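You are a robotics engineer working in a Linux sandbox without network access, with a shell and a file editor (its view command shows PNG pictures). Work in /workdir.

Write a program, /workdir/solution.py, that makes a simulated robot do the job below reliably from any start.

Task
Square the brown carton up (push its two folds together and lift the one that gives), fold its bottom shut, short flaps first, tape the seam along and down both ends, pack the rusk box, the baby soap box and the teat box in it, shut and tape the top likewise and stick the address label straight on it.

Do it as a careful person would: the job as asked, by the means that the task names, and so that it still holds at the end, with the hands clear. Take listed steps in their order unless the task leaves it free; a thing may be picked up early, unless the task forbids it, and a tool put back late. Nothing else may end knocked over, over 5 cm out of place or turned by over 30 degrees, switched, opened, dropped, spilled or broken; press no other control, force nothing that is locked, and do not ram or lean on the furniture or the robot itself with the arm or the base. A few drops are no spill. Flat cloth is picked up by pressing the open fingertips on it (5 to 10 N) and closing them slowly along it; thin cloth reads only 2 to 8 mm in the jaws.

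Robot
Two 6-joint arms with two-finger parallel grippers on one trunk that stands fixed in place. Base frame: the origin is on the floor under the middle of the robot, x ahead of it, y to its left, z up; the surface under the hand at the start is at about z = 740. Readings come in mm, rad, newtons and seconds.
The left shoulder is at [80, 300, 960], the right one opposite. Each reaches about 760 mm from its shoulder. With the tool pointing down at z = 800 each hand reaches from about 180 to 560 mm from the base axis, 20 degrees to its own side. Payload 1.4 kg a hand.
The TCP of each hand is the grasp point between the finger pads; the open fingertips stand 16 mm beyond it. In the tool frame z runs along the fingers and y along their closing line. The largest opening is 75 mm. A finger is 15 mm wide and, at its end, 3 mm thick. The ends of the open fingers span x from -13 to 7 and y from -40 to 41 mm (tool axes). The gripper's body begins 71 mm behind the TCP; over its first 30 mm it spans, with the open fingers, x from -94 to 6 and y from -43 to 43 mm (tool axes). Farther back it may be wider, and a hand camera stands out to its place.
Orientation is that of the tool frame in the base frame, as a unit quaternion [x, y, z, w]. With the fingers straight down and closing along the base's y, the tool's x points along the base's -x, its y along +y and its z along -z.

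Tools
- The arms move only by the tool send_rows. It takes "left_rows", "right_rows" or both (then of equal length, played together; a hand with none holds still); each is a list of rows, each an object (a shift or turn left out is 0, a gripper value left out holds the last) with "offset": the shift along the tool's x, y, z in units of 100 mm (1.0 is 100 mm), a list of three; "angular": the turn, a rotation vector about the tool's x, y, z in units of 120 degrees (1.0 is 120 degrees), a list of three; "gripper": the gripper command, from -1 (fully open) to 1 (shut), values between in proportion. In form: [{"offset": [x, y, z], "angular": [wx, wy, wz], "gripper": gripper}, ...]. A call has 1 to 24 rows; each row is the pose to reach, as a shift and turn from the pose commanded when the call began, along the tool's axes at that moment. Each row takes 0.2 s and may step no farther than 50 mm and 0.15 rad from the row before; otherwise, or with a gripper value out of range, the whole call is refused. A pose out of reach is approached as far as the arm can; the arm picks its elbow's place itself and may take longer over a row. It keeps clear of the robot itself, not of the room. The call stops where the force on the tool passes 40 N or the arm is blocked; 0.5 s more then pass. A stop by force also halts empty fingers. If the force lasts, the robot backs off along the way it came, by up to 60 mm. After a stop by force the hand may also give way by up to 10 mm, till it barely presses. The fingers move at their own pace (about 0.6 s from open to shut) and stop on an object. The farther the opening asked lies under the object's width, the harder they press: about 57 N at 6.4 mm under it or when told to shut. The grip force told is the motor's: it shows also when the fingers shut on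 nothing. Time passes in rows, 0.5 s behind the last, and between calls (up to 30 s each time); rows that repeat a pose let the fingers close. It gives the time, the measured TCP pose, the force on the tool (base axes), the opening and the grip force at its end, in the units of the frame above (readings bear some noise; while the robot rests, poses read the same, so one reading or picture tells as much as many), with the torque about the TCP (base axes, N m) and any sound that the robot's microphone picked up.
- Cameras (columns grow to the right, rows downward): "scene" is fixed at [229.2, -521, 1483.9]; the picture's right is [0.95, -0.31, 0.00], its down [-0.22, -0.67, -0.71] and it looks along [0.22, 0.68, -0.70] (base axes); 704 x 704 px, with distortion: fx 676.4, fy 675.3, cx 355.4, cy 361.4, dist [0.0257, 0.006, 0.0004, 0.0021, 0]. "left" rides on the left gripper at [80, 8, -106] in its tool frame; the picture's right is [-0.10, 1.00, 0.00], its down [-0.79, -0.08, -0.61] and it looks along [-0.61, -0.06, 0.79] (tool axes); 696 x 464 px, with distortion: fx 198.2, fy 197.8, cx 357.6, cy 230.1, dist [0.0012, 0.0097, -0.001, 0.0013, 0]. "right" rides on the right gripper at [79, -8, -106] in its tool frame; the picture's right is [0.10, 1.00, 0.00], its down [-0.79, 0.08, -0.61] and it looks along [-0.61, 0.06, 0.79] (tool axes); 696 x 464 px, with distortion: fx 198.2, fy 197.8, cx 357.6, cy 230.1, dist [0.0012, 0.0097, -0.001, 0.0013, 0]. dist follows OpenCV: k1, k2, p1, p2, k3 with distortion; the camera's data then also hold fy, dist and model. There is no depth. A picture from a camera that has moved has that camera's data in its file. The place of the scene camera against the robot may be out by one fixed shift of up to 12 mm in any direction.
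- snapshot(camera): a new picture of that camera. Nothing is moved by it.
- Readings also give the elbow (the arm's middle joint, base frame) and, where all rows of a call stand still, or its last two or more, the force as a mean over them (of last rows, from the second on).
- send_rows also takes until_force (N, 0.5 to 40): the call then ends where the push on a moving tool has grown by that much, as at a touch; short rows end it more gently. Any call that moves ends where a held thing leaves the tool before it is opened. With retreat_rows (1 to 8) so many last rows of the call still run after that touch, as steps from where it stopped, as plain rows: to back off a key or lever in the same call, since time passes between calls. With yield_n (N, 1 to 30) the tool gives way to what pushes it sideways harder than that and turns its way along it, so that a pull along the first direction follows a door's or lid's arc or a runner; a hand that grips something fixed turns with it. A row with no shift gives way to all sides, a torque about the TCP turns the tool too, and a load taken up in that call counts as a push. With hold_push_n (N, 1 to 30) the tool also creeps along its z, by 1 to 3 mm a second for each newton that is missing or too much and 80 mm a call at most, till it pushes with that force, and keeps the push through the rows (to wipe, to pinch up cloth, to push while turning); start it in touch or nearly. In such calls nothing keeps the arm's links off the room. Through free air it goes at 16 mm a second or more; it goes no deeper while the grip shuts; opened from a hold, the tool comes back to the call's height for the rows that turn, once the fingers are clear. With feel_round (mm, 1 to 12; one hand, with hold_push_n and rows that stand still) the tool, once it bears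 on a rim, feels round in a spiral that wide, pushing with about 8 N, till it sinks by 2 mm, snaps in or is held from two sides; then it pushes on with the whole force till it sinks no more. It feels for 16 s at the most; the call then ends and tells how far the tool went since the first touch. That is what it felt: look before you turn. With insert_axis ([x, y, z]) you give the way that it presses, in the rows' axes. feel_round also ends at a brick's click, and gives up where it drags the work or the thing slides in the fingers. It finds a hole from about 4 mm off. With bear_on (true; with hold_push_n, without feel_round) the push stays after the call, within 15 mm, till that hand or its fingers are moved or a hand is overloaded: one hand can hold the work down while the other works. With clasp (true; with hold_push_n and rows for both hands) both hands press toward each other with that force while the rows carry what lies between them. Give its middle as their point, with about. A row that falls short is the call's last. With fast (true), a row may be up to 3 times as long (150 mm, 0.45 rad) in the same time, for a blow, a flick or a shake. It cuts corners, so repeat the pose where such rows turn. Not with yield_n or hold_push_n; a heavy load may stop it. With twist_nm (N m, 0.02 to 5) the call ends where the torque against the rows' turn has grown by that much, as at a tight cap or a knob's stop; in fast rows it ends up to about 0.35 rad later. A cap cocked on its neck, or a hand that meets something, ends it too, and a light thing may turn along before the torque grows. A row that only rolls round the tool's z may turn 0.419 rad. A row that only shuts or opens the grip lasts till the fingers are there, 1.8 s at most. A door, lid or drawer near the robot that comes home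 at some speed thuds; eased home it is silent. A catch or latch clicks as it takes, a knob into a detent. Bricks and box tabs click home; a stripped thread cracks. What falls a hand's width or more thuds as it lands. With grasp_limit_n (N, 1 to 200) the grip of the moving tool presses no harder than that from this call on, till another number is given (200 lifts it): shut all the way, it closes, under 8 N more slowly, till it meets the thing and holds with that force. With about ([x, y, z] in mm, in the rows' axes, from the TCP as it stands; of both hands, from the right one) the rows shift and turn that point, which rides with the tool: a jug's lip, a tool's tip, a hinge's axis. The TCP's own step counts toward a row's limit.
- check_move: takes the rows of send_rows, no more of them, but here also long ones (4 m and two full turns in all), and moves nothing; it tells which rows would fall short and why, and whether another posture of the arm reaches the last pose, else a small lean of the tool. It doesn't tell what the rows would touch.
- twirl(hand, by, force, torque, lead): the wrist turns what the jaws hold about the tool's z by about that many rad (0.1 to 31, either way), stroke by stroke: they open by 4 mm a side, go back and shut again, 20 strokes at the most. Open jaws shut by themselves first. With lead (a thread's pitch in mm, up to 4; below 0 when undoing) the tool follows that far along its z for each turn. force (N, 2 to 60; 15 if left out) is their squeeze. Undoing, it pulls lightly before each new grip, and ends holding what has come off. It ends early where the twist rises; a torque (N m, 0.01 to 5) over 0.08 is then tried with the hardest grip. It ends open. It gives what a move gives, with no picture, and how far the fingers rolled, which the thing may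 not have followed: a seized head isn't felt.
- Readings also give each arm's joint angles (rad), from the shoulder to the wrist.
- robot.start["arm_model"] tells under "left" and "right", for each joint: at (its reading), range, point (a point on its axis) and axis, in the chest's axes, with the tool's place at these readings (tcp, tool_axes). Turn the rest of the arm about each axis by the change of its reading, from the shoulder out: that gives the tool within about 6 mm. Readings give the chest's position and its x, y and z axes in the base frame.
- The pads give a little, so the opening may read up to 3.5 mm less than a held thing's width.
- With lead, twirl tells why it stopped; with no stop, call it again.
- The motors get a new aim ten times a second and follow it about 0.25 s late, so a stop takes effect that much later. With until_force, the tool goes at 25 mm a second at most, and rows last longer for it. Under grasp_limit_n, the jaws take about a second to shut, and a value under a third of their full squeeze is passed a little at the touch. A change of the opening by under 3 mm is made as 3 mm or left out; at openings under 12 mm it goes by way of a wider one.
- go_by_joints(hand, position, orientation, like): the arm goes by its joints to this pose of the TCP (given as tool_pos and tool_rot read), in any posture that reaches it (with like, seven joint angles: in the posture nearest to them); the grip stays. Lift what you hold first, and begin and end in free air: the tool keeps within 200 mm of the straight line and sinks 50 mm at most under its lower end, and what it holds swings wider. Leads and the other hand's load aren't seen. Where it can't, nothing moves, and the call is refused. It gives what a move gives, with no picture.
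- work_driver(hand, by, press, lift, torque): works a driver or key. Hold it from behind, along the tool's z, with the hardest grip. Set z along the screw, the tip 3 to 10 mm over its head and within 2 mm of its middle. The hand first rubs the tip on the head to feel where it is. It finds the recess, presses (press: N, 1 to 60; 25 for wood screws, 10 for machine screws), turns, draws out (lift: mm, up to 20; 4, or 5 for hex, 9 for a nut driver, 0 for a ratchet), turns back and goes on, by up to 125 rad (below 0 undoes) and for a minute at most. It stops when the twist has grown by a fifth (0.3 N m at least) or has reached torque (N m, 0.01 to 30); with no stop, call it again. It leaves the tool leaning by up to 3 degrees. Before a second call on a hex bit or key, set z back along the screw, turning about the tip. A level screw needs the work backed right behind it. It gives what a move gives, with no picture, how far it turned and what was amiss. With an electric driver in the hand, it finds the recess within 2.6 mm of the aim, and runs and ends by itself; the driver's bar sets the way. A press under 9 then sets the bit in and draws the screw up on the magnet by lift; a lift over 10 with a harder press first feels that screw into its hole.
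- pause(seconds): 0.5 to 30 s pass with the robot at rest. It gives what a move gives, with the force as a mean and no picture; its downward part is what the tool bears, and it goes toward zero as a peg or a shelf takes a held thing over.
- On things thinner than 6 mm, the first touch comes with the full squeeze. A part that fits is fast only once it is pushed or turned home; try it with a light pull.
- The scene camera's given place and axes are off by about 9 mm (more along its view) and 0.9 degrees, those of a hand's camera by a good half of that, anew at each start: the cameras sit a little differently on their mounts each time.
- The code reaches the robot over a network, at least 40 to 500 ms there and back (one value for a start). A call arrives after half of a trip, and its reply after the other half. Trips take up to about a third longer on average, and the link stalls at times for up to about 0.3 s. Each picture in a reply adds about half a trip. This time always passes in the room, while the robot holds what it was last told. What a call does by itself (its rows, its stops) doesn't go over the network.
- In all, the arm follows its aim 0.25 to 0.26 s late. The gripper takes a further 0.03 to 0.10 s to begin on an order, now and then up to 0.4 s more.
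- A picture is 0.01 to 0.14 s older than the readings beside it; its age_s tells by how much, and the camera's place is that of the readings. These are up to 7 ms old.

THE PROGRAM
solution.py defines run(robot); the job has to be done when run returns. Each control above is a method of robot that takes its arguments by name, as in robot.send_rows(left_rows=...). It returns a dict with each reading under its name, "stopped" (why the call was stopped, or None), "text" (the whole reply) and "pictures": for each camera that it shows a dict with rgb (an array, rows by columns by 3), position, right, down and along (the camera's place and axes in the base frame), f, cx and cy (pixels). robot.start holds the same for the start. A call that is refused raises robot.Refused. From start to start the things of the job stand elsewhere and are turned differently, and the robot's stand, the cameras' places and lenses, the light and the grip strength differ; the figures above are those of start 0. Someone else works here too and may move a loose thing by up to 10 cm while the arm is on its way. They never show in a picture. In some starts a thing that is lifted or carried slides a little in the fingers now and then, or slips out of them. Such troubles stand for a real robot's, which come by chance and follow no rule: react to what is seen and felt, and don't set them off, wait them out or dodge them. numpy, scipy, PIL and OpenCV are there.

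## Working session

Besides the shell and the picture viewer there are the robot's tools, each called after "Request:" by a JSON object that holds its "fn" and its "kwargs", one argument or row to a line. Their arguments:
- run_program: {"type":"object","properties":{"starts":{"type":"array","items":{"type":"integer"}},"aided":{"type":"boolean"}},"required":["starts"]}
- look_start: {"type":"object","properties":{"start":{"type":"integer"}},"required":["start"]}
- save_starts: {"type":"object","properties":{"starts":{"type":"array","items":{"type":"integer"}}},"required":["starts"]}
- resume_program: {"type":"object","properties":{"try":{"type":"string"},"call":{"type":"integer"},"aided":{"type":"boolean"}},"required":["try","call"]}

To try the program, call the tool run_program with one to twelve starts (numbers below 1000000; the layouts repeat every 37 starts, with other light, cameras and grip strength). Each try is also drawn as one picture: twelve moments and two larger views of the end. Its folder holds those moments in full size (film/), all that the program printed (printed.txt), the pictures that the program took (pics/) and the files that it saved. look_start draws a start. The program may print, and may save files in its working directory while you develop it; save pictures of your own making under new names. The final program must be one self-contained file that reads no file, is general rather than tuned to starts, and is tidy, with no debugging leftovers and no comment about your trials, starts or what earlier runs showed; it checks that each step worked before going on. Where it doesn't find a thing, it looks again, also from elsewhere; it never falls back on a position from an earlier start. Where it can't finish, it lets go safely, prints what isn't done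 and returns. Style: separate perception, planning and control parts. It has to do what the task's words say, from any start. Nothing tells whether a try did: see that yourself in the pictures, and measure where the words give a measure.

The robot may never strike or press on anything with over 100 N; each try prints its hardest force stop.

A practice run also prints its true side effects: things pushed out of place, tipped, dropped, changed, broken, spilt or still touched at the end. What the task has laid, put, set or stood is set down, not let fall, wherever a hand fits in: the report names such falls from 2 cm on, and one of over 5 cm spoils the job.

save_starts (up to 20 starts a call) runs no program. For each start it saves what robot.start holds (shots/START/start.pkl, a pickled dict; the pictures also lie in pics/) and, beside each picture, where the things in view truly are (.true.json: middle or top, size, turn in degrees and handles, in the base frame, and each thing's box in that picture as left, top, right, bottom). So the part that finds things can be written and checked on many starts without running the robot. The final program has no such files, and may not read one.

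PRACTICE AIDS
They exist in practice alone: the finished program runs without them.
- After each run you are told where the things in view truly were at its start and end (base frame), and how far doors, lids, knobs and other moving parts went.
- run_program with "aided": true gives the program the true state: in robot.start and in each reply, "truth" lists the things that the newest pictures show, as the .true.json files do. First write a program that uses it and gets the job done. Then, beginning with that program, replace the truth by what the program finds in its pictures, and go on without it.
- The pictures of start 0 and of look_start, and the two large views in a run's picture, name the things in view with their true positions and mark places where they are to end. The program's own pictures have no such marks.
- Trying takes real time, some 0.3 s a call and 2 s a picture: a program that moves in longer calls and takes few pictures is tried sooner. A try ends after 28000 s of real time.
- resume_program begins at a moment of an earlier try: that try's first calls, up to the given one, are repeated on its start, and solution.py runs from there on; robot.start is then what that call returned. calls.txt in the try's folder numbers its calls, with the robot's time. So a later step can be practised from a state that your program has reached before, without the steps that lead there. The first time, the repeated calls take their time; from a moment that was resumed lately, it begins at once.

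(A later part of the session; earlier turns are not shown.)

```bash
cd /workdir; cat src/a_*.py src/b_*.py src/c_*.py
```

```text
"""Sets up, packs, tapes and labels a carton with two arms.

The parts, in order: geometry, arm model, room model and path planning,
control, perception, the steps of the job.  Lengths are in mm, forces in N
and angles in degrees, but joint angles in rad.  Poses are 4 x 4 matrices.
"""
import cv2
import numpy as np
from scipy.spatial.distance import cdist
from scipy.spatial.transform import Rotation


class Trouble(Exception):
    """A step could not be done or did not have its effect."""


# ---------------------------------------------------------------- geometry

X, Y, Z = np.eye(3)
FINGERTIP = np.array([0.0, 0.0, 16.0])


def unit(v):
    v = np.asarray(v, float)
    return v / np.linalg.norm(v, axis=-1, keepdims=True)


def sind(deg):
    return np.sin(np.radians(deg))


def cosd(deg):
    return np.cos(np.radians(deg))


def wrap(deg, period=360):
    return (deg + period / 2) % period - period / 2


def heading(v):
    return np.degrees(np.arctan2(v[1], v[0]))


def toward(deg):
    return np.array([cosd(deg), sind(deg), 0.0])


def rot(axis, deg):
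    return Rotation.from_rotvec(unit(axis) * np.radians(deg)).as_matrix()


def rotvec(R):
    return Rotation.from_matrix(R).as_rotvec()


def frame(z, x):
    """The rotation with this z axis and its x axis as near to x as can be."""
    z = unit(z)
    x = unit(np.asarray(x, float) - np.dot(x, z) * z)
    return np.column_stack([x, np.cross(z, x), z])


def pose(p, R=np.eye(3)):
    T = np.eye(4)
    T[:3, :3], T[:3, 3] = R, p
    return T


def inv(T):
    return pose(-T[:3, :3].T @ T[:3, 3], T[:3, :3].T)


def app(T, p):
    return np.asarray(p, float) @ T[:3, :3].T + T[:3, 3]


def moved(T, shift):
    return pose(shift) @ T


def raised(T, height):
    return moved(T, Z * height)


def backed(T, length):
    return T @ pose(-Z * length)


def between(A, B, f):
    turn = Rotation.from_rotvec(rotvec(A[:3, :3].T @ B[:3, :3]) * f).as_matrix()
    return pose(A[:3, 3] + f * (B[:3, 3] - A[:3, 3]), A[:3, :3] @ turn)


def gap(A, B):
    """How far two poses lie apart, in mm and rad."""
    return np.linalg.norm(A[:3, 3] - B[:3, 3]), np.linalg.norm(rotvec(A[:3, :3].T @ B[:3, :3]))


def put(point, R, at=FINGERTIP):
    """The tool pose with rotation R that brings the tool's point 'at' to 'point'."""
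    return pose(np.asarray(point, float) - R @ np.asarray(at, float), R)


def tip_of(T):
    return app(T, FINGERTIP)


def down(yaw=0.0):
    """Fingers straight down, the hand camera on the side opposite to yaw."""
    return frame(-Z, -toward(yaw))


def aimed(tilt, yaw, roll=0.0):
    """Fingers tilted from straight down toward yaw, then rolled about themselves."""
    z = -Z * cosd(tilt) + toward(yaw) * sind(tilt)
    return rot(z, roll) @ frame(z, -toward(yaw) * cosd(tilt) - Z * sind(tilt))
# --------------------------------------------------------------- arm model

HANDS = LEFT, RIGHT = "left", "right"
SIDE = {LEFT: 1, RIGHT: -1}
OTHER = {LEFT: RIGHT, RIGHT: LEFT}
UPPER_ARM, FOREARM, WRIST, HAND, HAND_OFFSET, SHOULDER_OFFSET = 264.0, 252.2, 74.0, 166.3, 44.0, 20.0
ELBOW_BEND = 0.2404
JOINT_LOW = np.array([-2.583, -1.536, ELBOW_BEND, -1.536, 0.035, -2.059])
JOINT_HIGH = np.array([3.019, 2.059, 3.054, 1.536, 3.107, 2.059])
JOINT_STIFFNESS = np.array([300, 300, 300, 14, 14.5, 12.0])     # N m per rad


def arm_base(hand):
    return np.array([60.0, 300.0 * SIDE[hand], 960.0])


def joints(hand, T):
    """Joint angles for a tool pose; beyond the reach the elbow reads under its limit."""
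    side, x, z = SIDE[hand], T[:3, 0], T[:3, 2]
    wrist = T[:3, 3] - HAND * z - HAND_OFFSET * x - arm_base(hand)
    azimuth = np.arctan2(wrist[1], wrist[0])
    out = np.array([np.cos(azimuth), np.sin(azimuth), 0.0])
    across = np.array([-out[1], out[0], 0.0])
    pitch = (np.arctan2(z @ out, z[2]) + 1.07) % (2 * np.pi) - 1.07
    link = np.sin(pitch) * out + np.cos(pitch) * Z
    span = wrist - WRIST * link - SHOULDER_OFFSET * out
    length = np.linalg.norm(span)
    elbow = np.arccos(np.clip((length ** 2 - UPPER_ARM ** 2 - FOREARM ** 2) / (2 * UPPER_ARM * FOREARM), -1, 1))
    shoulder = np.arctan2(span @ out, span[2]) - np.arctan2(FOREARM * np.sin(elbow), UPPER_ARM + FOREARM * np.cos(elbow))
    elbow += ELBOW_BEND - max(0.0, length - UPPER_ARM - FOREARM) / 100
    x0 = np.cross(across, link)
    roll = np.arctan2(x @ np.cross(z, x0), x @ x0)
    return np.array([-side * azimuth, shoulder, elbow, pitch - shoulder - elbow,
                     np.pi / 2 + side * np.arcsin(np.clip(z @ across, -1, 1)), -side * roll])


def chain(hand, q):
    """Tool poses, joint axes and points on these axes for rows of joint angles."""
    q, side = np.asarray(q, float)[..., None], SIDE[hand]
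    azimuth, yaw, roll = -side * q[..., 0, :], side * (q[..., 4, :] - np.pi / 2), -side * q[..., 5, :]
    out = np.cos(azimuth) * X + np.sin(azimuth) * Y
    across = np.cos(azimuth) * Y - np.sin(azimuth) * X
    upper, fore, link = (np.sin(a) * out + np.cos(a) * Z for a in (
        q[..., 1, :], q[..., 1, :] + q[..., 2, :] - ELBOW_BEND, q[..., 1:4, :].sum(-2)))
    base = arm_base(hand) + 0 * out
    shoulder = base + SHOULDER_OFFSET * out
    elbow = shoulder + UPPER_ARM * upper
    wrist = elbow + FOREARM * fore
    hub = wrist + WRIST * link
    z = np.cos(yaw) * link + np.sin(yaw) * across
    x0 = np.cross(across, link)
    x = np.cos(roll) * x0 + np.sin(roll) * np.cross(z, x0)
    T = np.zeros(out.shape[:-1] + (4, 4))
    T[..., :3, :] = np.stack([x, np.cross(z, x), z, hub + HAND * z + HAND_OFFSET * x], -1)
    T[..., 3, 3] = 1
    axes = np.stack([0 * out - side * Z, across, across, across, -side * x0, -side * z], -2)
    return T, axes, np.stack([base, shoulder, elbow, wrist, hub, hub], -2)


def tool_pose(hand, q):
    return chain(hand, q)[0]


def leeway(hand, T):
    """The least room (rad) that a joint has left in this pose; below 0 it is out of reach."""
    q = joints(hand, T)
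    return min((q - JOINT_LOW).min(), (JOINT_HIGH - q).min())


def eased(hand, T):
    """The pose, with the fingers tipped away from the shoulder as far as the arm's reach asks."""
    across = np.cross(T[:3, 3] - arm_base(hand), Z)
    tipped = [pose(T[:3, 3], rot(across, deg) @ T[:3, :3]) for deg in range(0, 45, 2)]
    return next((E for E in tipped if leeway(hand, E) > 0.15), T)


def jacobian(hand, q, point):
    """Metres that a point of the tool moves for each rad of each joint (6 x 3)."""
    _, axes, points = chain(hand, q)
    return np.cross(axes, np.asarray(point, float) - points) / 1000


def wind_up(hand, q, loads):
    """How far the joints' aims must lie beyond q for the tool to exert loads [(force, point)]."""
    return sum((jacobian(hand, q, p) @ np.asarray(f, float) for f, p in loads), np.zeros(6)) / JOINT_STIFFNESS


def hand_balls(opening):
    """The hand as rows of x, y, z and radius in the tool frame."""
    balls = []
    for z, thick, x0 in ((15, 1.5, -8), (5, 3.5, -13), (-10, 6.5, -20), (-25, 12, -33), (-40, 18, -52), (-55, 24, -78)):
        for x in np.linspace(x0, 7, 2 if z > -20 else 4):
            balls += [(x, side * (opening / 2 + y), z, 0) for side in (-1, 1) for y in (0, thick)]
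    balls += [(x, y, z, 0) for z in (-71, -101) for x in np.linspace(-94, 6, 5) for y in np.linspace(-50, 50, 5)]
    balls += [(-44, 0, z, 35) for z in (-120, -145, -170)] + [(x, 0, x / 6 - 125, 6) for x in (10, 35, 60)]
    return np.array(balls + [(-95, 0, -166, 33), (84, 0, -112, 20)], float)


def arm_balls(hand, q, tool_balls):
    """Centres (rows of q x balls x 3) and radii of the balls that cover a hand and its arm."""
    T, _, points = chain(hand, np.atleast_2d(q))
    centres = [tool_balls[:, :3] @ T[:, :3, :3].transpose(0, 2, 1) + T[:, None, :3, 3]]
    radii = [tool_balls[:, 3]]
    for joint, radius, parts in ((1, 45, np.linspace(0.4, 1, 5)), (2, 40, np.linspace(0, 1, 8)), (3, 40, np.linspace(0, 1, 3))):
        a, b = points[:, None, joint], points[:, None, joint + 1]
        centres.append(a + (b - a) * parts[:, None])
        radii.append(np.full(len(parts), radius))
    return np.concatenate(centres, 1), np.concatenate(radii)
# -------------------------------------------- room model and path planning

TABLE = 740.0
HALF_LENGTH, HALF_WIDTH, HALF_HEIGHT, CARD, FLAP = 110.0, 75.0, 50.5, 3.5, 76.0
SIDES = {"near short": -X, "far short": X, "near long": -Y, "far long": Y}
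CARTON_PARTS = ("carton", *SIDES)


def block(T, size):
    return T, np.asarray(size, float) / 2


def flap_frame(C, side, deg, end=1):
    """A flap's frame: x along its hinge, y to its free edge, z out of its outer face."""
    n = SIDES[side]
    half, inset = (HALF_LENGTH, CARD) if n[0] else (HALF_WIDTH, 0)
    y, z = end * Z * cosd(deg) - n * sind(deg), n * cosd(deg) + end * Z * sind(deg)
    return C @ pose(n * (half + CARD / 2) + Z * end * (HALF_HEIGHT - inset), frame(z, np.cross(y, z)))


class Carton:
    """The erected carton: x along its length, z out of the end that is being worked on."""

    def __init__(self, T, other_end_open):
        self.pose = T
        self.skew = 0.0         # how far the short walls are turned clockwise from square
        self.flaps = dict.fromkeys(SIDES, 0.0)
        self.other_end_open = other_end_open

    def squared_about(self, side):
        """The pose of a square carton that shares this short wall."""
        wall = SIDES[side] * (HALF_LENGTH + CARD / 2)
        return self.pose @ pose(wall, rot(Z, -self.skew)) @ pose(-wall)

    def blocks(self):
        below = FLAP if self.other_end_open else CARD
        size = 2 * np.array([HALF_LENGTH + CARD, HALF_WIDTH + CARD, HALF_HEIGHT]) + Z * below
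        parts = {"carton": block(self.pose @ pose(-Z * below / 2), size)}
        for side, deg in self.flaps.items():
            width = 2 * (HALF_WIDTH if SIDES[side][0] else HALF_LENGTH)
            parts[side] = block(flap_frame(self.pose, side, deg) @ pose(Y * FLAP / 2), (width, FLAP, CARD))
        return parts


class Room:
    """What stands in the arms' way, as blocks (pose, half size) by name."""

    def __init__(self):
        self.things = {"table": block(pose((500, 0, TABLE - 50)), (2000, 2000, 100)),
                       "stand": block(pose((0, 0, 820)), (260, 800, 160))}
        self.carton = None

    def blocks(self):
        return {**self.things, **(self.carton.blocks() if self.carton else {})}


class Clearance:
    """Distances of one arm, with what it holds, from each block and from the other arm."""

    def __init__(self, hand, tool_balls, blocks, other_arm):
        self.hand, self.tool_balls, self.other_arm = hand, tool_balls, other_arm
        self.names = [*blocks, "other arm"]
        frames = np.array([inv(T) for T, _ in blocks.values()], np.float32)
        self.axes = frames[:, :3, :3].reshape(-1, 3).T
        self.origins = frames[:, :3, 3].ravel()
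        self.halves = np.array([half for _, half in blocks.values()], np.float32).ravel()

    def __call__(self, q):
        centres, radii = arm_balls(self.hand, q, self.tool_balls)
        flat = centres.reshape(-1, 3)
        beyond = np.abs(flat.astype(np.float32) @ self.axes + self.origins) - self.halves
        a, b, c = beyond[:, 0::3], beyond[:, 1::3], beyond[:, 2::3]
        inside = np.minimum(np.maximum(np.maximum(a, b), c), 0)
        to_blocks = np.sqrt(np.maximum(a, 0) ** 2 + np.maximum(b, 0) ** 2 + np.maximum(c, 0) ** 2) + inside
        to_arm = (cdist(flat, self.other_arm[0][0]) - self.other_arm[1]).min(1) - 10
        return (np.c_[to_blocks, to_arm].reshape(len(centres), len(radii), -1) - radii[:, None]).min(1)


JOINT_WEIGHT = np.array([450, 450, 380, 240, 180, 110.0])       # mm of motion per rad


def plan_path(clearance, start, goal, keep=22.0, tries=500):
    """Joint waypoints from start to goal that keep 'keep' mm from everything, less near the ends."""
    ends = np.array([start, goal])
    at_ends = clearance(ends) - 1.5

    def length(a, b):
        return np.linalg.norm((a - b) * JOINT_WEIGHT, axis=-1)

    def free(a, b):
        line = np.linspace(a, b, int(length(a, b) / 18) + 2)
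        need = np.minimum(keep, (at_ends[:, None] + 0.12 * length(line, ends[:, None])[..., None]).min(0))
        return all((clearance(line[i::4]) >= need[i::4]).all() for i in range(min(4, len(line))))

    if free(start, goal):
        return [start, goal]
    random = np.random.default_rng(0)
    trees = [[[start]], [[goal]]]
    for i in range(tries):
        grown, met = trees[i % 2], trees[1 - i % 2]
        aim = start + (goal - start) * random.random() + random.normal(size=6) * (60 + i / 2) / JOINT_WEIGHT
        aim = np.clip(aim, JOINT_LOW + 0.12, JOINT_HIGH - 0.08)
        branch = min(grown, key=lambda path: length(path[-1], aim))
        step = branch[-1] + (aim - branch[-1]) * min(1, random.uniform(40, 200) / length(branch[-1], aim))
        if not free(branch[-1], step):
            continue
        grown.append(branch + [step])
        nearest = min(met, key=lambda path: length(path[-1], step))
        if free(step, nearest[-1]):
            path = grown[-1] + nearest[::-1]
            return shortened(path[::-1] if i % 2 else path, free)
    raise Trouble(f"no free way for the {clearance.hand} arm")


def shortened(path, free):
    kept, i = [path[0]], 0
    while i < len(path) - 1:
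        i = next(j for j in range(len(path) - 1, i, -1) if j == i + 1 or free(path[i], path[j]))
        kept.append(path[i])
    return kept
```

```bash
cd /workdir; cat src/d_*.py src/f_*.py
```

```text
# ----------------------------------------------------------------- control

MOST_WIND_UP = np.array([6, 6, 5, 2.2, 2.2, 1.0]) / JOINT_STIFFNESS


class Arms:
    """Moves both arms by poses in the base frame and keeps their readings."""

    def __init__(self, robot, room):
        self.robot, self.room = robot, room
        self.read, self.opening, self.force, self.heard = {}, {}, {}, []
        self.take(robot.start)
        self.aim = dict(self.read)
        self.bias = {hand: np.zeros(6) for hand in HANDS}
        self.load = {hand: np.zeros((0, 4)) for hand in HANDS}

    def take(self, reply):
        for hand in HANDS:
            if hand + "_tool_pos" in reply:
                self.read[hand] = pose(reply[hand + "_tool_pos"], Rotation.from_quat(reply[hand + "_tool_rot"]).as_matrix())
                self.opening[hand] = reply[hand + "_width"]
                self.force[hand] = np.array(reply[hand + "_contact_force"])
        self.heard += [line for line in reply.get("text", "").split("\n") if line.startswith("heard")]
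        return reply

    def rows(self, hand, path, opening):
        rows = []
        for T in path:
            step = inv(self.aim[hand]) @ T
            rows.append({"offset": (step[:3, 3] / 100).tolist(), "angular": (rotvec(step[:3, :3]) / np.radians(120)).tolist()})
            if opening is not None:
                rows[-1]["gripper"] = float(np.clip(1 - opening / 37.5, -1, 1))
        return rows

    def play(self, paths, jaws=None, **options):
        """Sends each hand through its poses, one row each."""
        count = max(map(len, paths.values()))
        paths = {hand: list(path) + [path[-1]] * (count - len(path)) for hand, path in paths.items()}
        for hand, path in paths.items():
            if min(leeway(hand, T) for T in path) < 0:
                raise Trouble(f"out of the {hand} arm's reach")
        for i in range(0, count, 24):
            rows = {hand + "_rows": self.rows(hand, path[i:i + 24], (jaws or {}).get(hand)) for hand, path in paths.items()}
            reply = self.take(self.robot.send_rows(**rows, **options))
            for hand, path in paths.items():
                self.aim[hand] = self.read[hand] if reply["stopped"] else path[i:i + 24][-1]
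            if reply["stopped"]:
                raise Trouble(reply["stopped"])

    def lines(self, goals, step=25, turn=0.12, jaws=None, **options):
        """Straight moves of one hand or both through their lists of poses."""
        goals = {hand: [self.aim[hand]] + (way if isinstance(way, list) else [way]) for hand, way in goals.items()}
        paths = {hand: [] for hand in goals}
        for i in range(1, max(map(len, goals.values()))):
            legs = {hand: (way[min(i, len(way)) - 1], way[min(i, len(way) - 1)]) for hand, way in goals.items()}
            count = 1 + int(max(max(np.divide(gap(*leg), (step, turn))) for leg in legs.values()))
            for hand, leg in legs.items():
                paths[hand] += [between(*leg, (k + 1) / count) for k in range(count)]
        self.play(paths, jaws, **options)

    def line(self, hand, way, jaws=None, **options):
        self.lines({hand: way}, jaws={hand: jaws}, **options)

    def grip(self, hand, opening, **options):
        self.play({hand: [self.aim[hand]]}, {hand: opening}, **options)

    def clearance(self, hand, opening=0, ignore=()):
        other = OTHER[hand]
        balls = {h: np.vstack([hand_balls(max(self.opening[h], opening * (h == hand))), self.load[h]]) for h in HANDS}
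        blocks = {name: b for name, b in self.room.blocks().items() if name not in ignore}
        return Clearance(hand, balls[hand], blocks, arm_balls(other, joints(other, self.read[other]), balls[other]))

    def margin(self, hand, poses, opening=0, ignore=()):
        """The least room (mm) that these poses leave to things and to the joints' limits."""
        room = self.clearance(hand, opening, ignore)([joints(hand, T) for T in poses]).min()
        return min(room, 120 * min(leeway(hand, T) for T in poses))

    def travel(self, hand, T, jaws=None, step=40, turn=0.14):
        """Takes a hand to a pose through free air, round whatever is in the way."""
        if leeway(hand, T) < 0:
            raise Trouble(f"out of the {hand} arm's reach")
        if max(np.divide(gap(self.aim[hand], T), (1, 0.01))) < 1:
            return
        way = plan_path(self.clearance(hand, jaws or 0), joints(hand, self.aim[hand]), joints(hand, T))
        path = []
        for a, b in zip(way, way[1:]):
            probe = tool_pose(hand, np.linspace(a, b, 11))
            count = 1 + int(10 * max(max(np.divide(gap(A, B), (step, turn))) for A, B in zip(probe, probe[1:])))
            path += [*tool_pose(hand, np.linspace(a, b, count + 1)), tool_pose(hand, b)][1:]
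        self.bias[hand] = np.zeros(6)
        self.play({hand: path[:-1]}, {hand: jaws})

    def leaning(self, hand, T, loads=()):
        """The aim that puts the soft arm at T while it exerts the loads."""
        q = joints(hand, T)
        if leeway(hand, T) < 0:
            raise Trouble(f"out of the {hand} arm's reach")
        return tool_pose(hand, q + np.clip(wind_up(hand, q, loads) + self.bias[hand], -MOST_WIND_UP, MOST_WIND_UP))

    def servo(self, hand, T, loads=(), along=None, within=4.0, tries=2, step=6, turn=0.06):
        """Moves to T under the expected loads and makes up for what the joints give way; tells the miss."""
        for _ in range(tries):
            self.lines({hand: self.leaning(hand, T, loads), **(along or {})}, step, turn)
            error = joints(hand, T) - joints(hand, self.read[hand])
            self.bias[hand] = np.clip(self.bias[hand] + 0.7 * error, -MOST_WIND_UP, MOST_WIND_UP)
            miss = np.linalg.norm(tip_of(T) - tip_of(self.read[hand]))
            if miss < within:
                break
        return miss

    def push(self, hand):
        """The force that the fingertips exert, reckoned from how far the joints trail their aims."""
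        q = joints(hand, self.read[hand])
        weight = 1 / np.array([1, 1, 1, 0.15, 0.15, 0.15])
        torque = (joints(hand, self.aim[hand]) - q) * JOINT_STIFFNESS
        return np.linalg.lstsq(jacobian(hand, q, tip_of(self.read[hand])) * weight[:, None], torque * weight, rcond=None)[0]

    def picture(self, camera):
        return self.take(self.robot.snapshot(camera=camera))["pictures"][camera]
# ------------------------------------------- planning: where the hands go

PARKED = {LEFT: pose((330, 330, 960), down(0)), RIGHT: pose((380, -380, 930), down(0))}
WORK_SPOT, WORK_HEADING = (435.0, -45.0), 138.0
TOP = HALF_HEIGHT + CARD / 2
END = HALF_LENGTH + CARD


def carton_pose(place, yaw, on_flaps):
    """The carton's frame when its near short wall faces yaw; it stands on open flaps or a shut end."""
    return pose((*place, TABLE + (HALF_HEIGHT + FLAP if on_flaps else TOP)), rot(Z, yaw - 180))


def facing(C):
    return heading(-C[:3, 0]) % 360


def flap_pinch(C, side, deg, slant, along, out, turn):
    """Jaws round a flap, the fingers in its plane and slanted toward its x."""
    z = X * sind(slant) - Y * cosd(slant)
    return flap_frame(C, side, deg) @ put((along, out, 0), frame(z, turn * np.cross(Z, z)))


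def near_short_pinch(C, deg):
    return flap_pinch(C, "near short", deg, -20, 0, 52, 1)


def far_short_pinch(C, deg):
    return flap_pinch(C, "far short", deg, 28, -10, 52, -1)


def long_pinch(C, side, deg):
    """The left jaws on a long flap's near end, the fingers nearly along its hinge."""
    way = SIDES[side][1]
    return flap_pinch(C, side, deg, -64 * way, 93 * way, 60, way)


def flap_push(C, side, deg, lean, along):
    """Shut fingers on a flap: their slanted back on its free edge at first, then their tips on its face."""
    n = C[:3, :3] @ SIDES[side]
    R = frame(n * sind(lean) - Z * cosd(lean), n)
    F = flap_frame(C, side, deg)
    if deg < 45 + lean:
        return put(app(F, (along, FLAP, CARD / 2)), R, (-21, 0, 3))
    return put(app(F, (along, PUSH_RADIUS, CARD / 2)), R, (np.interp(deg - lean, (80, 130), (-8, 6)), 0, 16))


PUSH_RADIUS, FORK, SPRUNG = 60.0, 36.0, 40.0


def near_short_push(C, deg):
    return flap_push(C, "near short", deg, np.interp(deg, (135, 165), (-26, -15)), 0)


def fork_push(C, side, deg, R, along):
    """Open jaws astride a flap, the outer finger's pad on its face."""
    outer = np.sign(R[:, 1] @ C[:3, :3] @ SIDES[side])
    return put(app(flap_frame(C, side, deg), (along, PUSH_RADIUS - 4, CARD / 2)), R, (0, outer * FORK / 2, 16))


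def near_short_fork(C, deg):
    return fork_push(C, "near short", deg, near_short_pinch(C, np.interp(deg, (0, 60), (-10, -25)))[:3, :3], 0)


def far_short_fork(C, deg):
    return fork_push(C, "far short", deg, far_short_pinch(C, np.interp(deg, (10, 60), (10, 0)))[:3, :3], -10)


def flap_load(C, side, deg, T):
    """What the fingers exert to hold a flap at deg against its crease."""
    moment = (230 if "short" in side else 340) * np.interp(deg, (-10, 20, 90, 160), (0, 0.85, 1, 1.2))
    return [(-flap_frame(C, side, max(deg, 30))[:3, 2] * moment / PUSH_RADIUS, tip_of(T))]


def far_long_press(C, deg, height=0):
    """The right fingertips on the far long flap, clear of the near one's swing."""
    return put(app(flap_frame(C, "far long", deg), (-65, 44, CARD / 2)) + Z * height, aimed(20 + height / 4, facing(C) - 150, 45))


def seam_hold(C, deg=90):
    """The left fingertips on both long flaps, near the end where the tape will finish; with the jaws' opening."""
    _, across, height = app(flap_frame(np.eye(4), "far long", deg), (0, 56, CARD / 2))
    return put(app(C, (-60, 0, height)), aimed(35, facing(C) - 180), (7, 0, 16)), min(2 * across, 75)


def side_hold(C, height=0):
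    """Shut fingertips on the far long flap, out of the tape gun's way."""
    return put(app(C, (-80, 60, TOP + height)), aimed(55, -90, -45))


PACK_SPOT, PACK_HEADING = (360.0, -42.0), 185.0


def wall_touch(point, normal, lean, slant):
    """Shut fingertips on an upright wall, slanted only about the tool's x so that their pads bear.

    The hand comes from above, leaning away from the robot by 'lean'.
    """
    away = np.cross(normal, Z) * np.sign(normal[1])
    up = Z * cosd(lean) + away * sind(lean)
    return put(point + 2 * normal, frame(-normal * cosd(slant) - up * sind(slant), Z * sind(lean) - away * cosd(lean)))


def tumbled(place, yaw, height, deg):
    """The upside-down carton, its middle at this height over the table, rolled away from the robot by deg."""
    return pose((*place, TABLE + height), rot(Z, yaw - 180) @ rot(Y, deg))


GOODS = {"rusk box": (125, 55, 40), "baby soap box": (85, 55, 32), "teat box": (90, 48, 40)}
FLOOR = 2 * CARD + 0.5 - TOP


def box_grip(size):
    """The hand on a box, behind its middle, so that the box comes to lie clear of the near flap's swing."""
    return pose((-16, 0, size[2] / 2 - 9), down(0))


# The tape gun's frame: x toward its nose, z along the roller.
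GUN_SIZE, GUN_WEIGHT, GUN_CENTRE = (307, 125, 58), 3.8, np.array([30.0, 0, 0])
ROLLER, ROLLER_RADIUS, TAPE_RUN = np.array([141.5, -50.5, 0]), 12.0, 180
GUN_CARRY_GRIP = pose((-72, -17, -7), down(0))
GUN_WORK_GRIP = pose((-34, -17, -7), down(180))
GUN_REST = pose((400, -440, TABLE + 29), rot(Z, -95))


def gun_balls(grip):
    balls = [(x, -17, 0, 17) for x in np.linspace(-137, -20, 6)] + [(*ROLLER[:2], z, 12) for z in (-14, 0, 14)]
    for z in (-27, 27):
        balls += [(*(np.array([38, 11, z]) + 52 * toward(deg)), 0) for deg in range(0, 360, 30)]
        balls += [(38, 11, z, 0), (130, -25, z, 0), (90, -40, z, 0)]
    balls = np.array(balls + [(-40, -25, -27, 0), (-40, 15, -27, 0)], float)
    return np.c_[app(inv(grip), balls[:, :3]), balls[:, 3]]


def gun_at(C, roller, nose):
    """The gun with its roller's middle at this point of the carton; nose is its angle from straight down."""
    R = frame(-C[:3, 1], -Z * cosd(nose) - C[:3, 0] * sind(nose))
    return put(app(C, roller), R, ROLLER)


def seam_path(s):
    """The roller's middle (x, z), the surface's normal and the way ahead, s mm from the middle of the seam."""
    side, beyond = (-1 if s > 0 else 1), max(abs(s) - END, 0)
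    turn = min(np.degrees(beyond / ROLLER_RADIUS), 90)
    normal = np.array([side * sind(turn), 0, cosd(turn)])
    edge = np.array([side * min(abs(s), END), 0, TOP - max(beyond - ROLLER_RADIUS * np.pi / 2, 0)])
    return edge + ROLLER_RADIUS * normal, normal, np.cross(normal, Y)


def seam_nose(s):
    return np.interp(s, (-130, -95, -40, 40, 105, 125), (20, 8, 10, -20, -55, -60))


def seam_pressure(s):
    """Lighter round the edges, where the soft arm would jump."""
    return np.interp(abs(s), (95, 112, 132, 145), (7, 3, 3, 5.5))
```

```bash
cd /workdir; cat src/g_*.py; cat dev/harness.py
```

```text
# ---------------------------------------------------- the steps of the job

class Job:
    def __init__(self, robot):
        self.room = Room()
        self.arms = Arms(robot, self.room)
        self.eyes = Eyes(self.arms)

    def carry(self, goal):
        """Takes the standing carton by both short flaps, pulls it square and sets it down, keeping hold."""
        arms, carton = self.arms, self.room.carton
        self.pinch(LEFT, near_short_pinch(carton.squared_about("near short"), 0))
        self.pinch(RIGHT, far_short_pinch(carton.squared_about("far short"), 0))
        note(self, "pinched")
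        way = [raised(between(carton.pose, goal, f), 8) for f in np.linspace(0, 1, 6)] + [goal]
        tilts = np.linspace(0, 10, len(way))
        arms.lines({LEFT: [near_short_pinch(C, -tilt) for C, tilt in zip(way, tilts)],
                    RIGHT: [far_short_pinch(C, tilt) for C, tilt in zip(way, tilts)]}, step=12, turn=0.07)
        carton.pose, carton.skew = goal, 0.0
        note(self, "carried", "carried")

    def pinch(self, hand, T, opening=50):
        """Takes a flap between the jaws."""
        self.arms.travel(hand, backed(T, 50), jaws=opening)
        self.arms.line(hand, T, step=12)
        self.arms.grip(hand, 0)
        if not DRY and not -1 < self.arms.opening[hand] < 6:
            raise Trouble("the jaws did not get the flap")

    def push_flap(self, hand, side, push, angles, held_at):
        """One hand pushes a flap over while the other steadies the carton by its pinch."""
        arms, C, holder = self.arms, self.room.carton.pose, OTHER[hand]
        for deg in angles:
            given = (tip_of(arms.read[holder]) - tip_of(held_at)) * (1, 1, 0) * (not DRY)
            T = moved(push(C, deg), given)
            (force, _), = load = flap_load(C, side, deg, T)
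            miss = arms.servo(hand, T, load, along={holder: arms.leaning(holder, held_at, [(-force * (1, 1, 0), tip_of(held_at))])})
            note(self, f"{side} {deg} miss {miss:.0f}", deg == angles[-1] and side.replace(" ", "_"))
            if miss > 15 and not DRY:
                raise Trouble(f"the {side} flap does not give")
        self.room.carton.flaps[side] = min(deg, 90)

    def fold_short_flaps(self):
        """Begins with both short flaps in the jaws, and ends with the far one held down."""
        arms, C = self.arms, self.room.carton.pose
        arms.line(LEFT, near_short_fork(C, -5), jaws=FORK, step=5)
        self.push_flap(LEFT, "near short", near_short_fork, (16, 32, 48, 64, 80), far_short_pinch(C, 10))
        arms.bias[LEFT] *= 0
        arms.line(LEFT, near_short_push(C, 84), jaws=0, turn=0.12)
        self.push_flap(LEFT, "near short", near_short_push, (100, 130, 163), far_short_pinch(C, 10))
        arms.line(LEFT, [near_short_push(C, deg) for deg in (140, 115, 90, 60)], step=12, turn=0.1)
        self.pinch(LEFT, long_pinch(C, "far long", 0))
        note(self, "pinched")
        arms.line(RIGHT, far_short_fork(C, 8), jaws=FORK, step=5)
        self.push_flap(RIGHT, "far short", far_short_fork, (20, 36, 54, 72, 90), long_pinch(C, "far long", 0))

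    def roll_long_flap(self, side, angles):
        """Turns the pinched flap about its hinge."""
        self.arms.line(LEFT, [long_pinch(self.room.carton.pose, side, deg) for deg in angles], turn=0.08)
        self.room.carton.flaps[side] = angles[-1]
        note(self, f"{side} {angles[-1]}")

    def leave_long_flap(self, side):
        carton = self.room.carton
        self.arms.grip(LEFT, 14)
        self.arms.line(LEFT, backed(long_pinch(carton.pose, side, carton.flaps[side]), 40), step=12)
        note(self, "left it", side.replace(" ", "_"))

    def press(self, hand, T, force, **pace):
        self.arms.line(hand, self.arms.leaning(hand, T, [(-Z * force, tip_of(T))]), **{"step": 8, **pace})

    def fold_long_flaps(self):
        """Begins with the far long flap in the left jaws, and ends with both held down by the left fingertips."""
        arms, carton = self.arms, self.room.carton
        C = carton.pose
        arms.bias[LEFT] *= 0
        self.roll_long_flap("far long", (15, 30, 45, 58))
        T = far_short_fork(C, 90)
        arms.line(RIGHT, [raised(T, 12), moved(T, Z * 45 - C[:3, 1] * 15), moved(T, Z * 70 - C[:3, 1] * 20)], step=12)
        self.roll_long_flap("far long", (72,))
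        arms.travel(RIGHT, far_long_press(C, 72, 30), jaws=0)
        self.press(RIGHT, far_long_press(C, 72), 6)
        note(self, "pressed")
        self.leave_long_flap("far long")
        self.press(RIGHT, far_long_press(C, 90), 10)
        carton.flaps["far long"] = 90
        self.pinch(LEFT, long_pinch(C, "near long", 0))
        note(self, "pinched")
        self.roll_long_flap("near long", (15, 30))
        self.roll_long_flap("near long", (45, 60, 80))
        self.roll_long_flap("near long", (60, SPRUNG))
        self.leave_long_flap("near long")
        arms.line(RIGHT, [far_long_press(C, deg) for deg in (75, 60, 45)] + [far_long_press(C, 45, 45)], step=10)
        carton.flaps["far long"] = 45
        arms.travel(RIGHT, raised(GUN_REST @ GUN_WORK_GRIP, 150), jaws=50)
        arms.travel(LEFT, raised(seam_hold(C, SPRUNG)[0], 40), jaws=75)
        note(self, "above")
        self.eyes.find_carton(carton)
        for deg in (SPRUNG, 50, 62, 75, 90):
            T, opening = seam_hold(carton.pose, deg)
            self.press(LEFT, T, 13 * sind(deg) * (deg > SPRUNG), jaws=opening)
            note(self, f"landing {deg}")
        carton.flaps.update({"near long": 90, "far long": 90})
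        note(self, "held", "held")

    def move_gun(self, start, goal):
        """Carries the tape gun by the end of its handle."""
        arms = self.arms
        start, end = start @ GUN_CARRY_GRIP, goal @ GUN_CARRY_GRIP
        arms.travel(RIGHT, raised(start, 70), jaws=50)
        arms.line(RIGHT, start, step=12)
        arms.grip(RIGHT, 0)
        arms.line(RIGHT, [raised(start, 30), raised(end, 30)], step=15, turn=0.1)
        arms.line(RIGHT, end, step=5)
        arms.grip(RIGHT, 50)
        arms.line(RIGHT, raised(end, 80))
        self.room.things["gun"] = block(goal, GUN_SIZE)

    def take_gun(self):
        arms = self.arms
        arms.travel(RIGHT, raised(GUN_REST @ GUN_WORK_GRIP, 90), jaws=50)
        T = self.eyes.thing("blue tape gun", RIGHT, GUN_REST) @ GUN_WORK_GRIP
        arms.line(RIGHT, [raised(T, 40), T], step=12)
        arms.grip(RIGHT, 0)
        del self.room.things["gun"]
        arms.load[RIGHT] = gun_balls(GUN_WORK_GRIP)
        arms.line(RIGHT, raised(T, 120), step=15)

    def lay_gun_down(self):
        arms, T = self.arms, GUN_REST @ GUN_WORK_GRIP
        arms.travel(RIGHT, raised(T, 80))
        arms.line(RIGHT, [raised(T, 20), T], step=8)
        arms.grip(RIGHT, 50)
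        arms.load[RIGHT] = np.zeros((0, 4))
        arms.line(RIGHT, raised(T, 80))
        self.room.things["gun"] = block(GUN_REST, GUN_SIZE)

    def gun_aim(self, roller, nose, force=np.zeros(3)):
        """The right hand's aim for a roller that exerts this force; both in the carton's frame."""
        C = self.room.carton.pose
        G = gun_at(C, roller + self.gun_offset, nose)
        loads = [(Z * GUN_WEIGHT, app(G, GUN_CENTRE)), (C[:3, :3] @ force, app(G, ROLLER))]
        return self.arms.leaning(RIGHT, G @ GUN_WORK_GRIP, loads)

    def roller_place(self):
        return app(inv(self.room.carton.pose) @ self.arms.read[RIGHT] @ inv(GUN_WORK_GRIP), ROLLER)

    def roll_tape(self, stops):
        """Rolls from stop to stop; each reading corrects the surface's place and the pull that the tape needs."""
        for start, stop in zip(stops, stops[1:]):
            aims = []
            for s in np.linspace(start, stop, 2 + int(abs(stop - start) / 12))[1:]:
                roller, normal, ahead = seam_path(s)
                aims.append(self.gun_aim(roller, seam_nose(s), self.pull * ahead - seam_pressure(s) * normal))
            self.arms.line(RIGHT, aims, step=7, turn=0.1)
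            error = (self.roller_place() - roller - self.gun_offset) * (not DRY)
            self.pull = np.clip(self.pull - 0.12 * error @ ahead, -2, 3)
            if max(abs(normal)) > 0.99:
                self.gun_offset = np.clip(self.gun_offset + 0.7 * (error @ normal) * normal, -18, 18)
            gun_note(self, f"s{stop} e{error @ ahead:.0f},{error @ normal:.0f} p{self.pull:.1f}")

    def roll_over_edge(self):
        """Goes on till the roller sinks at the seam's end, which tells where the wall is."""
        level = self.roller_place()[2]
        for s in range(106, 150, 7):
            self.arms.line(RIGHT, self.gun_aim(np.array([-s, 0, TOP + ROLLER_RADIUS]), seam_nose(s), -self.pull * X - 4.5 * Z), step=7, turn=0.1)
            x, _, z = self.roller_place()
            gun_note(self, f"edge {s}")
            if z < level - 6 or DRY and s > 120:
                self.gun_offset[0] = x + END + ROLLER_RADIUS * np.sqrt(1 - np.clip(1 - (level - z) / ROLLER_RADIUS, 0, 1) ** 2)
                return
        raise Trouble("the tape gun does not get over the carton's edge")

    def tape_seam(self):
        arms, C = self.arms, self.room.carton.pose
        self.gun_offset, self.pull = Z * 8, 0.0
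        first, last = seam_path(-TAPE_RUN)[0], seam_path(TAPE_RUN)[0]
        arms.travel(RIGHT, self.gun_aim(first + 30 * X, 20))
        arms.line(RIGHT, self.gun_aim(first + 10 * X, 20), step=7)
        self.roll_tape((-TAPE_RUN, -TAPE_RUN, -160, -140, -128, -118, -105, -80, -40))
        arms.line(LEFT, raised(seam_hold(C)[0], 50), step=10)
        arms.travel(LEFT, side_hold(C, 30), jaws=0)
        self.press(LEFT, side_hold(C), 12)
        note(self, "side")
        self.roll_tape((-40, 20, 70, 96))
        self.roll_over_edge()
        self.roll_tape((132, 140, 152, 166, TAPE_RUN))
        arms.heard.clear()
        arms.line(RIGHT, [self.gun_aim(last + shift, -55) for shift in ((-30, 0, 5), (-70, 0, 115))], step=12)
        if not DRY and not any("snap" in sound for sound in arms.heard):
            raise Trouble("the tape did not part")
        arms.line(LEFT, side_hold(C, 40), step=10)

    def tumble(self, way, axle, half_span):
        """Clasps the carton between the fingertips, at both ends of an axle through it, and takes it along a way of poses."""
        arms, slack = self.arms, 0.0
        motions = [C @ inv(way[0]) for C in way]
        normals = {hand: way[0][:3, :3] @ unit(half_span) * SIDE[hand] for hand in HANDS}
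        touches = {}
        for hand in HANDS:
            point = app(way[0], axle + SIDE[hand] * half_span)
            touches[hand] = max((wall_touch(point, normals[hand], lean, slant) for lean in range(-70, 71, 7) for slant in (36, 45, 54)),
                                key=lambda T: arms.margin(hand, [moved(T, 20 * normals[hand])] + [M @ T for M in motions],
                                                          ignore=(*CARTON_PARTS, "other arm")))
            log(hand, arms.margin(hand, [M @ touches[hand] for M in motions], ignore=(*CARTON_PARTS, "other arm")), touches[hand][:3, 2] * 10)

        def aims(M, out, push):
            poses = {hand: M @ moved(touches[hand], normals[hand] * out) for hand in HANDS}
            return {hand: arms.leaning(hand, T, [(-push * M[:3, :3] @ normals[hand], tip_of(T))]) for hand, T in poses.items()}

        for hand, T in aims(motions[0], 20, 0).items():
            arms.travel(hand, T, jaws=0)
        arms.lines(aims(motions[0], 2, 0), step=8)
        for M in motions[:1] + motions:
            arms.lines(aims(M, slack, 9), step=10, turn=0.1)
            beyond = np.mean([normals[hand] @ (tip_of(inv(M) @ arms.read[hand]) - tip_of(touches[hand])) for hand in HANDS])
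            slack += 0.7 * (beyond - slack) * (not DRY)
            note(self, f"clasp {beyond:.0f}"); tumble_note(self, M @ way[0])
            if slack < -14:
                raise Trouble("the carton is not between the hands")
        arms.lines(aims(motions[-1], slack + 2, 0), step=4)
        arms.lines(aims(motions[-1], 22, 0), step=10)

    def turn_upright(self):
        """Two quarter turns, with a rest on the far short wall between them."""
        carton = self.room.carton
        start, spot, across = carton.pose, (PACK_SPOT, PACK_HEADING), Y * (HALF_WIDTH + CARD)
        way = [start, raised(start, 20), between(raised(start, 20), tumbled(*spot, 185, 15), 0.6)]
        way += [tumbled(*spot, height, deg) for height, deg in ((185, 30), (180, 60), (END + 22, 90), (END - 3, 90))]
        self.tumble(way, -10 * Z, across)
        carton.pose = start = tumbled(*spot, END, 90)
        mark(self, "half")
        way = [start] + [tumbled(*spot, height, deg) for height, deg in ((END + 20, 90), (145, 120), (125, 150), (78, 180), (TOP - 1, 180))]
        self.tumble(way, -28 * Z, across)
        self.room.carton = Carton(carton_pose(*spot, False), False)

    def pick(self, name):
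        arms, size = self.arms, GOODS[name]
        box = self.eyes.thing(name, LEFT, self.room.things[name][0])
        T = max((box @ pose((0, 0, 0), rot(Z, turn)) @ box_grip(size) for turn in (0, 180)),
                key=lambda T: arms.margin(LEFT, [T, raised(T, 80)], 75, ignore=(name, "table")))
        arms.travel(LEFT, raised(T, 80), jaws=75)
        arms.line(LEFT, T, step=14)
        arms.grip(LEFT, 0, grasp_limit_n=10)
        del self.room.things[name]
        corners = np.array([(x, y, -1) for x in (-1, 0, 1) for y in (-1, 1)]) * size / 2
        arms.load[LEFT] = np.c_[app(inv(box_grip(size)), corners), np.zeros(6)]
        arms.line(LEFT, raised(T, 80), step=14)
        note(self, "pinched " + name)

    def stow(self, name, across, base, tilt):
        """Sets the held box down in the carton; the tilt keeps the fingers off the wall."""
        arms, size, C = self.arms, GOODS[name], self.room.carton.pose
        box = C @ pose((21, across, base + size[2] / 2 + 2))
        T = box @ pose((0, 0, 0), rot(X, tilt)) @ box_grip(size)
        entry = C @ pose((21, across / 3, base + size[2] / 2)) @ box_grip(size)
        arms.travel(LEFT, eased(LEFT, raised(entry, HALF_HEIGHT + FLAP + 25 - base)))
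        arms.line(LEFT, [eased(LEFT, raised(entry, 65 - base)), eased(LEFT, raised(T, 55))], step=15)
        arms.line(LEFT, T, step=8)
        note(self, "down", name.split()[0], "left")
        arms.grip(LEFT, size[1] + 8)
        arms.load[LEFT] = np.zeros((0, 4))
        self.room.things[name] = block(box, size)
        arms.line(LEFT, backed(T, 35), step=10)
        arms.line(LEFT, raised(entry, 70), jaws=0, step=15)

    def pack(self):
        """The first box is slid against a long wall, the second lies beside it and the third on the second."""
        arms, C = self.arms, self.room.carton.pose
        way_out = [eased(LEFT, C @ put((5, 0, z), down(0))) for z in (70, HALF_HEIGHT + FLAP + 25)]
        first, second, third = GOODS
        arms.travel(RIGHT, PARKED[RIGHT])
        self.pick(first)
        self.stow(first, -14, FLOOR, 0)
        pusher = [C @ put((12, y, FLOOR + z), down(0)) for y, z in ((26, 65), (26, 22), (-15, 22), (-5, 60))]
        arms.line(LEFT, pusher, step=8)
        self.room.things[first] = block(C @ pose((21, -47, FLOOR + 20)), GOODS[first])
        note(self, "slid", "slid", "left")
        for name, across, base, tilt in ((second, 25, FLOOR, 5), (third, 22, FLOOR + GOODS[second][2], 0)):
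            arms.line(LEFT, way_out)
            self.pick(name)
            self.stow(name, across, base, tilt)
        arms.line(LEFT, way_out, grasp_limit_n=200)
        note(self, "packed", "packed", "left")
# ---- development harness (not part of the final program)
import os, sys, pickle, builtins, traceback
DRY = os.getcwd().startswith('/tmp/dry')
np.set_printoptions(precision=1, suppress=True, linewidth=200)
LOG = open('log.txt', 'w'); CALLS = open('who.txt', 'w')
def log(*a): builtins.print(*a, file=LOG, flush=True)
def ints(v): return str(np.round(v).astype(int).tolist()).replace(' ', '')
class Spy:
    def __init__(s, robot, n): s.r = robot; s.n = n; s.start = s.last = robot.start; s.Refused = robot.Refused; s.truth = {}; s.keep(robot.start)
    def keep(s, r):
        s.last = r; s.t = r.get('t', s.__dict__.get('t', 0))
        s.now = {t['name'].replace('brown carton ', ''): t for t in r.get('truth') or []}
        for k, t in s.now.items(): s.truth[k] = dict(t, t=s.t)
        return r
    def __getattr__(s, name):
        def call(**k):
            job = s.__dict__.get('job')
            if job and not DRY: os.makedirs('st', exist_ok=True); pickle.dump(state_of(job), open(f'st/{s.n}.pkl', 'wb'))
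            s.n += 1; r = s.keep(getattr(s.r, name)(**k)); f = sys._getframe(); who = []
            while f:
                if isinstance(f.f_locals.get('self'), Job) or f.f_code.co_name == 'trial': who.append(f'{f.f_code.co_name}:{f.f_lineno}')
                f = f.f_back
            builtins.print(s.n, f'{s.t:.0f}', name, *who[:2], r.get('stopped') or '', *[l for l in r.get('text', '').split('\n') if l.startswith('heard')], file=CALLS, flush=True)
            return r
        return call
def shot(job, cam, name):
    p = job.arms.picture(cam); a = job.arms
    if not DRY:
        pickle.dump(dict(p, read=dict(a.read), opening=dict(a.opening), truth=a.robot.now), open(name + '.pkl', 'wb')); cv2.imwrite(name + '.png', p['rgb'][:, :, ::-1])
    return p
def true_carton(T, guess):
    if not ('left wall' in T and 'right wall' in T):
        c = T.get('brown carton')
        if not c: return None
        d = toward(c['yaw']); d = d * np.sign(d @ guess[:3, 0]); n = np.cross(Z, d); m = np.array(c['centre'])
        return pose(m + n * 76.75 * np.sign(n @ (guess[:3, 3] - m)), frame(Z, d))
    a, c = [np.array(T[k]['centre']) for k in ('left wall', 'right wall')]; d = toward(T['brown carton']['yaw']) if 'brown carton' in T else unit((c - a) * [1, 1, 0])
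    return pose((a + c) / 2, frame(Z, d * np.sign(d @ guess[:3, 0])))
def note(job, tag='', snap=None, cam='scene'):
    a = job.arms; s = a.robot
    if snap: shot(job, cam, snap)
    T = s.now; ab = lambda k: ''.join(w[0] for w in k.split()[:2]); out = []
    if DRY: T = {}
    for h in HANDS:
        F = a.push(h); e = tip_of(a.read[h]) - tip_of(a.aim[h])
        if np.linalg.norm(e) > 3: out.append(f'{h[0].upper()}e{ints(e)}F{ints(F)}')
    out += [f'w{a.opening[h]:.1f}' for h in HANDS if 'pinch' in str(tag)]
    out += [f"{ab(k)}={T[k]['now']:.0f}" for k in sorted(T) if ('flap' in k and abs(T[k]['now']) > 3) or k == 'left wall']
    c = T.get('brown carton')
    if c and job.room.carton and c['tilt'] > 60:
        C = job.room.carton.pose; D = true_carton(T, C)
        out.append(f"d{ints(app(inv(C), D[:3, 3]))} {wrap(facing(D) - facing(C)):.1f}deg t{c['tilt']}")
    elif c: out.append(f"{ints(c['centre'])} y{c['yaw']:.0f} t{c['tilt']}")
    log(f'[{s.t:.0f}] {tag}', *out, *a.heard[getattr(a, 'told', 0):]); a.told = len(a.heard)
def gun_note(job, w):
    a = job.arms; C = job.room.carton.pose; G = a.read[RIGHT] @ inv(GUN_WORK_GRIP); t = a.robot.now.get('blue tape gun')
    c = a.robot.now.get('brown carton'); log(f'[{a.robot.t:.0f}] {w} roller{ints(app(inv(C) @ G, ROLLER))} n{np.degrees(np.arctan2(-G[:3, 0] @ C[:3, 0], -G[2, 0])):.0f}', ints(C[:3, :3].T @ (t['centre'] - G[:3, 3])) if t else '', 'd' + ints(app(inv(C), true_carton(a.robot.now, C)[:3, 3])) if c else '', *[l[7:] for l in a.heard[getattr(a, 'told', 0):]]); a.told = len(a.heard)
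class TruthEyes:
    def __init__(s, arms): s.arms = arms
    def find_carton(s, carton):
        if DRY: return
        for cam in ('scene', 'left', 'right'):
            s.arms.picture(cam); T = s.arms.robot.now
            if 'left wall' in T and 'right wall' in T: break
        D = true_carton(T, carton.pose); D[2, 3] = carton.pose[2, 3]; carton.pose = D; carton.skew = (90 - T['left wall']['now']) * (1 if carton.other_end_open else -1)
    def thing(s, name, cam, guess=None):
        if DRY and guess is not None: return guess
        s.arms.picture(cam); t = s.arms.robot.truth[name]
        return pose(t['centre'], rot(Z, t['yaw']))
Eyes = globals().get('Eyes', TruthEyes)
def state_of(job):
    d = {k: v for k, v in job.__dict__.items() if k not in ('room', 'arms', 'eyes')}
    return dict(job=d, things=job.room.things, carton=job.room.carton and job.room.carton.__dict__, aim=job.arms.aim, bias=job.arms.bias, load=job.arms.load)
def mark(job, name):
    n = job.arms.robot.n; log(f'== {name}: call {n} t {job.arms.robot.t:.0f}')
    pickle.dump(state_of(job), open(f'state_{n}.pkl', 'wb'))
def begin(robot, run=None, call=0):
    job = Job(Spy(robot, call))
    f = f'/workdir/runs/{run}/state_{call}.pkl'; job.arms.robot.job = job
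    if not os.path.exists(f): f = f'/workdir/runs/{run}/st/{call}.pkl'
    if run and os.path.exists(f):
        st = pickle.load(open(f, 'rb')); job.__dict__.update(st['job']); job.room.things = st['things']
        if st['carton']: job.room.carton = Carton(None, 0); job.room.carton.__dict__.update(st['carton'])
        job.arms.aim, job.arms.bias, job.arms.load = st['aim'], st['bias'], st['load']
    elif run:
        for t, c in pickle.load(open(f'/workdir/runs/{run}/cmds.pkl', 'rb')):
            if t <= job.arms.robot.t + .05: job.arms.aim = dict(c)
    if DRY:
        if run: job.arms.robot.r.T = dict(job.arms.aim); job.arms.read = dict(job.arms.aim)
        play = job.arms.play
        def checked(paths, jaws=None, **k):
            a = job.arms; n = max(map(len, paths.values())); w = {}; m = 9; keep = dict(a.read)
            for i in range(n):
                a.read.update({h: p[min(i, len(p) - 1)] for h, p in paths.items()})
                for h in paths:
                    op = dict(a.opening)
                    if (jaws or {}).get(h) is not None and i > 2: a.opening[h] = jaws[h]
                    c = a.clearance(h); a.opening = op; m = min(m, leeway(h, a.read[h]))
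                    for nm, v in zip(c.names, c(joints(h, a.read[h]))[0]): w[h[0] + ':' + nm] = min(w.get(h[0] + ':' + nm, 99), v)
            a.read = keep; w = {k: round(float(v)) for k, v in w.items() if v < 8}
            if w or m < .06:
                f = sys._getframe()
                while not isinstance(f.f_locals.get('self'), Job) and f.f_code.co_name != 'trial': f = f.f_back
                log(f'  ! {f.f_code.co_name}:{f.f_lineno} m{m:.2f} {w}')
            return play(paths, jaws, **k)
        job.arms.play = checked
    return job
def things6(job):
    for k, c, size, yaw in (('rusk box', (286, 178, 760), (125, 55, 40), -86), ('baby soap box', (391, 177, 756), (85, 55, 32), -88), ('teat box', (388, 361, 760), (90, 48, 40), 9), ('feeder', (546, 190, 777), (118, 120, 75), 0), ('label', (520, 190, 815), (114, 76, 1), 0), ('gun', (414, -451, 769), GUN_SIZE, -6)):
        job.room.things[k] = block(pose(c, rot(Z, yaw)), size)
    job.room.things['leaflet'] = block(pose((712, -66, 872), rot(Y, 28)), (6, 420, 300))
def run(robot):
    try: trial(robot)
    except Exception: log(''.join(l for l in traceback.format_exc().splitlines(True) if 'solution.py' in l or not l.startswith(' ')))
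def tumble_note(job, C):
    T = job.arms.robot.now
    if not DRY: log('    ', *[k + ints(app(inv(C), T[k]['centre'])) for k in ('left wall', 'right wall', 'back wall', 'brown carton') if k in T])
```

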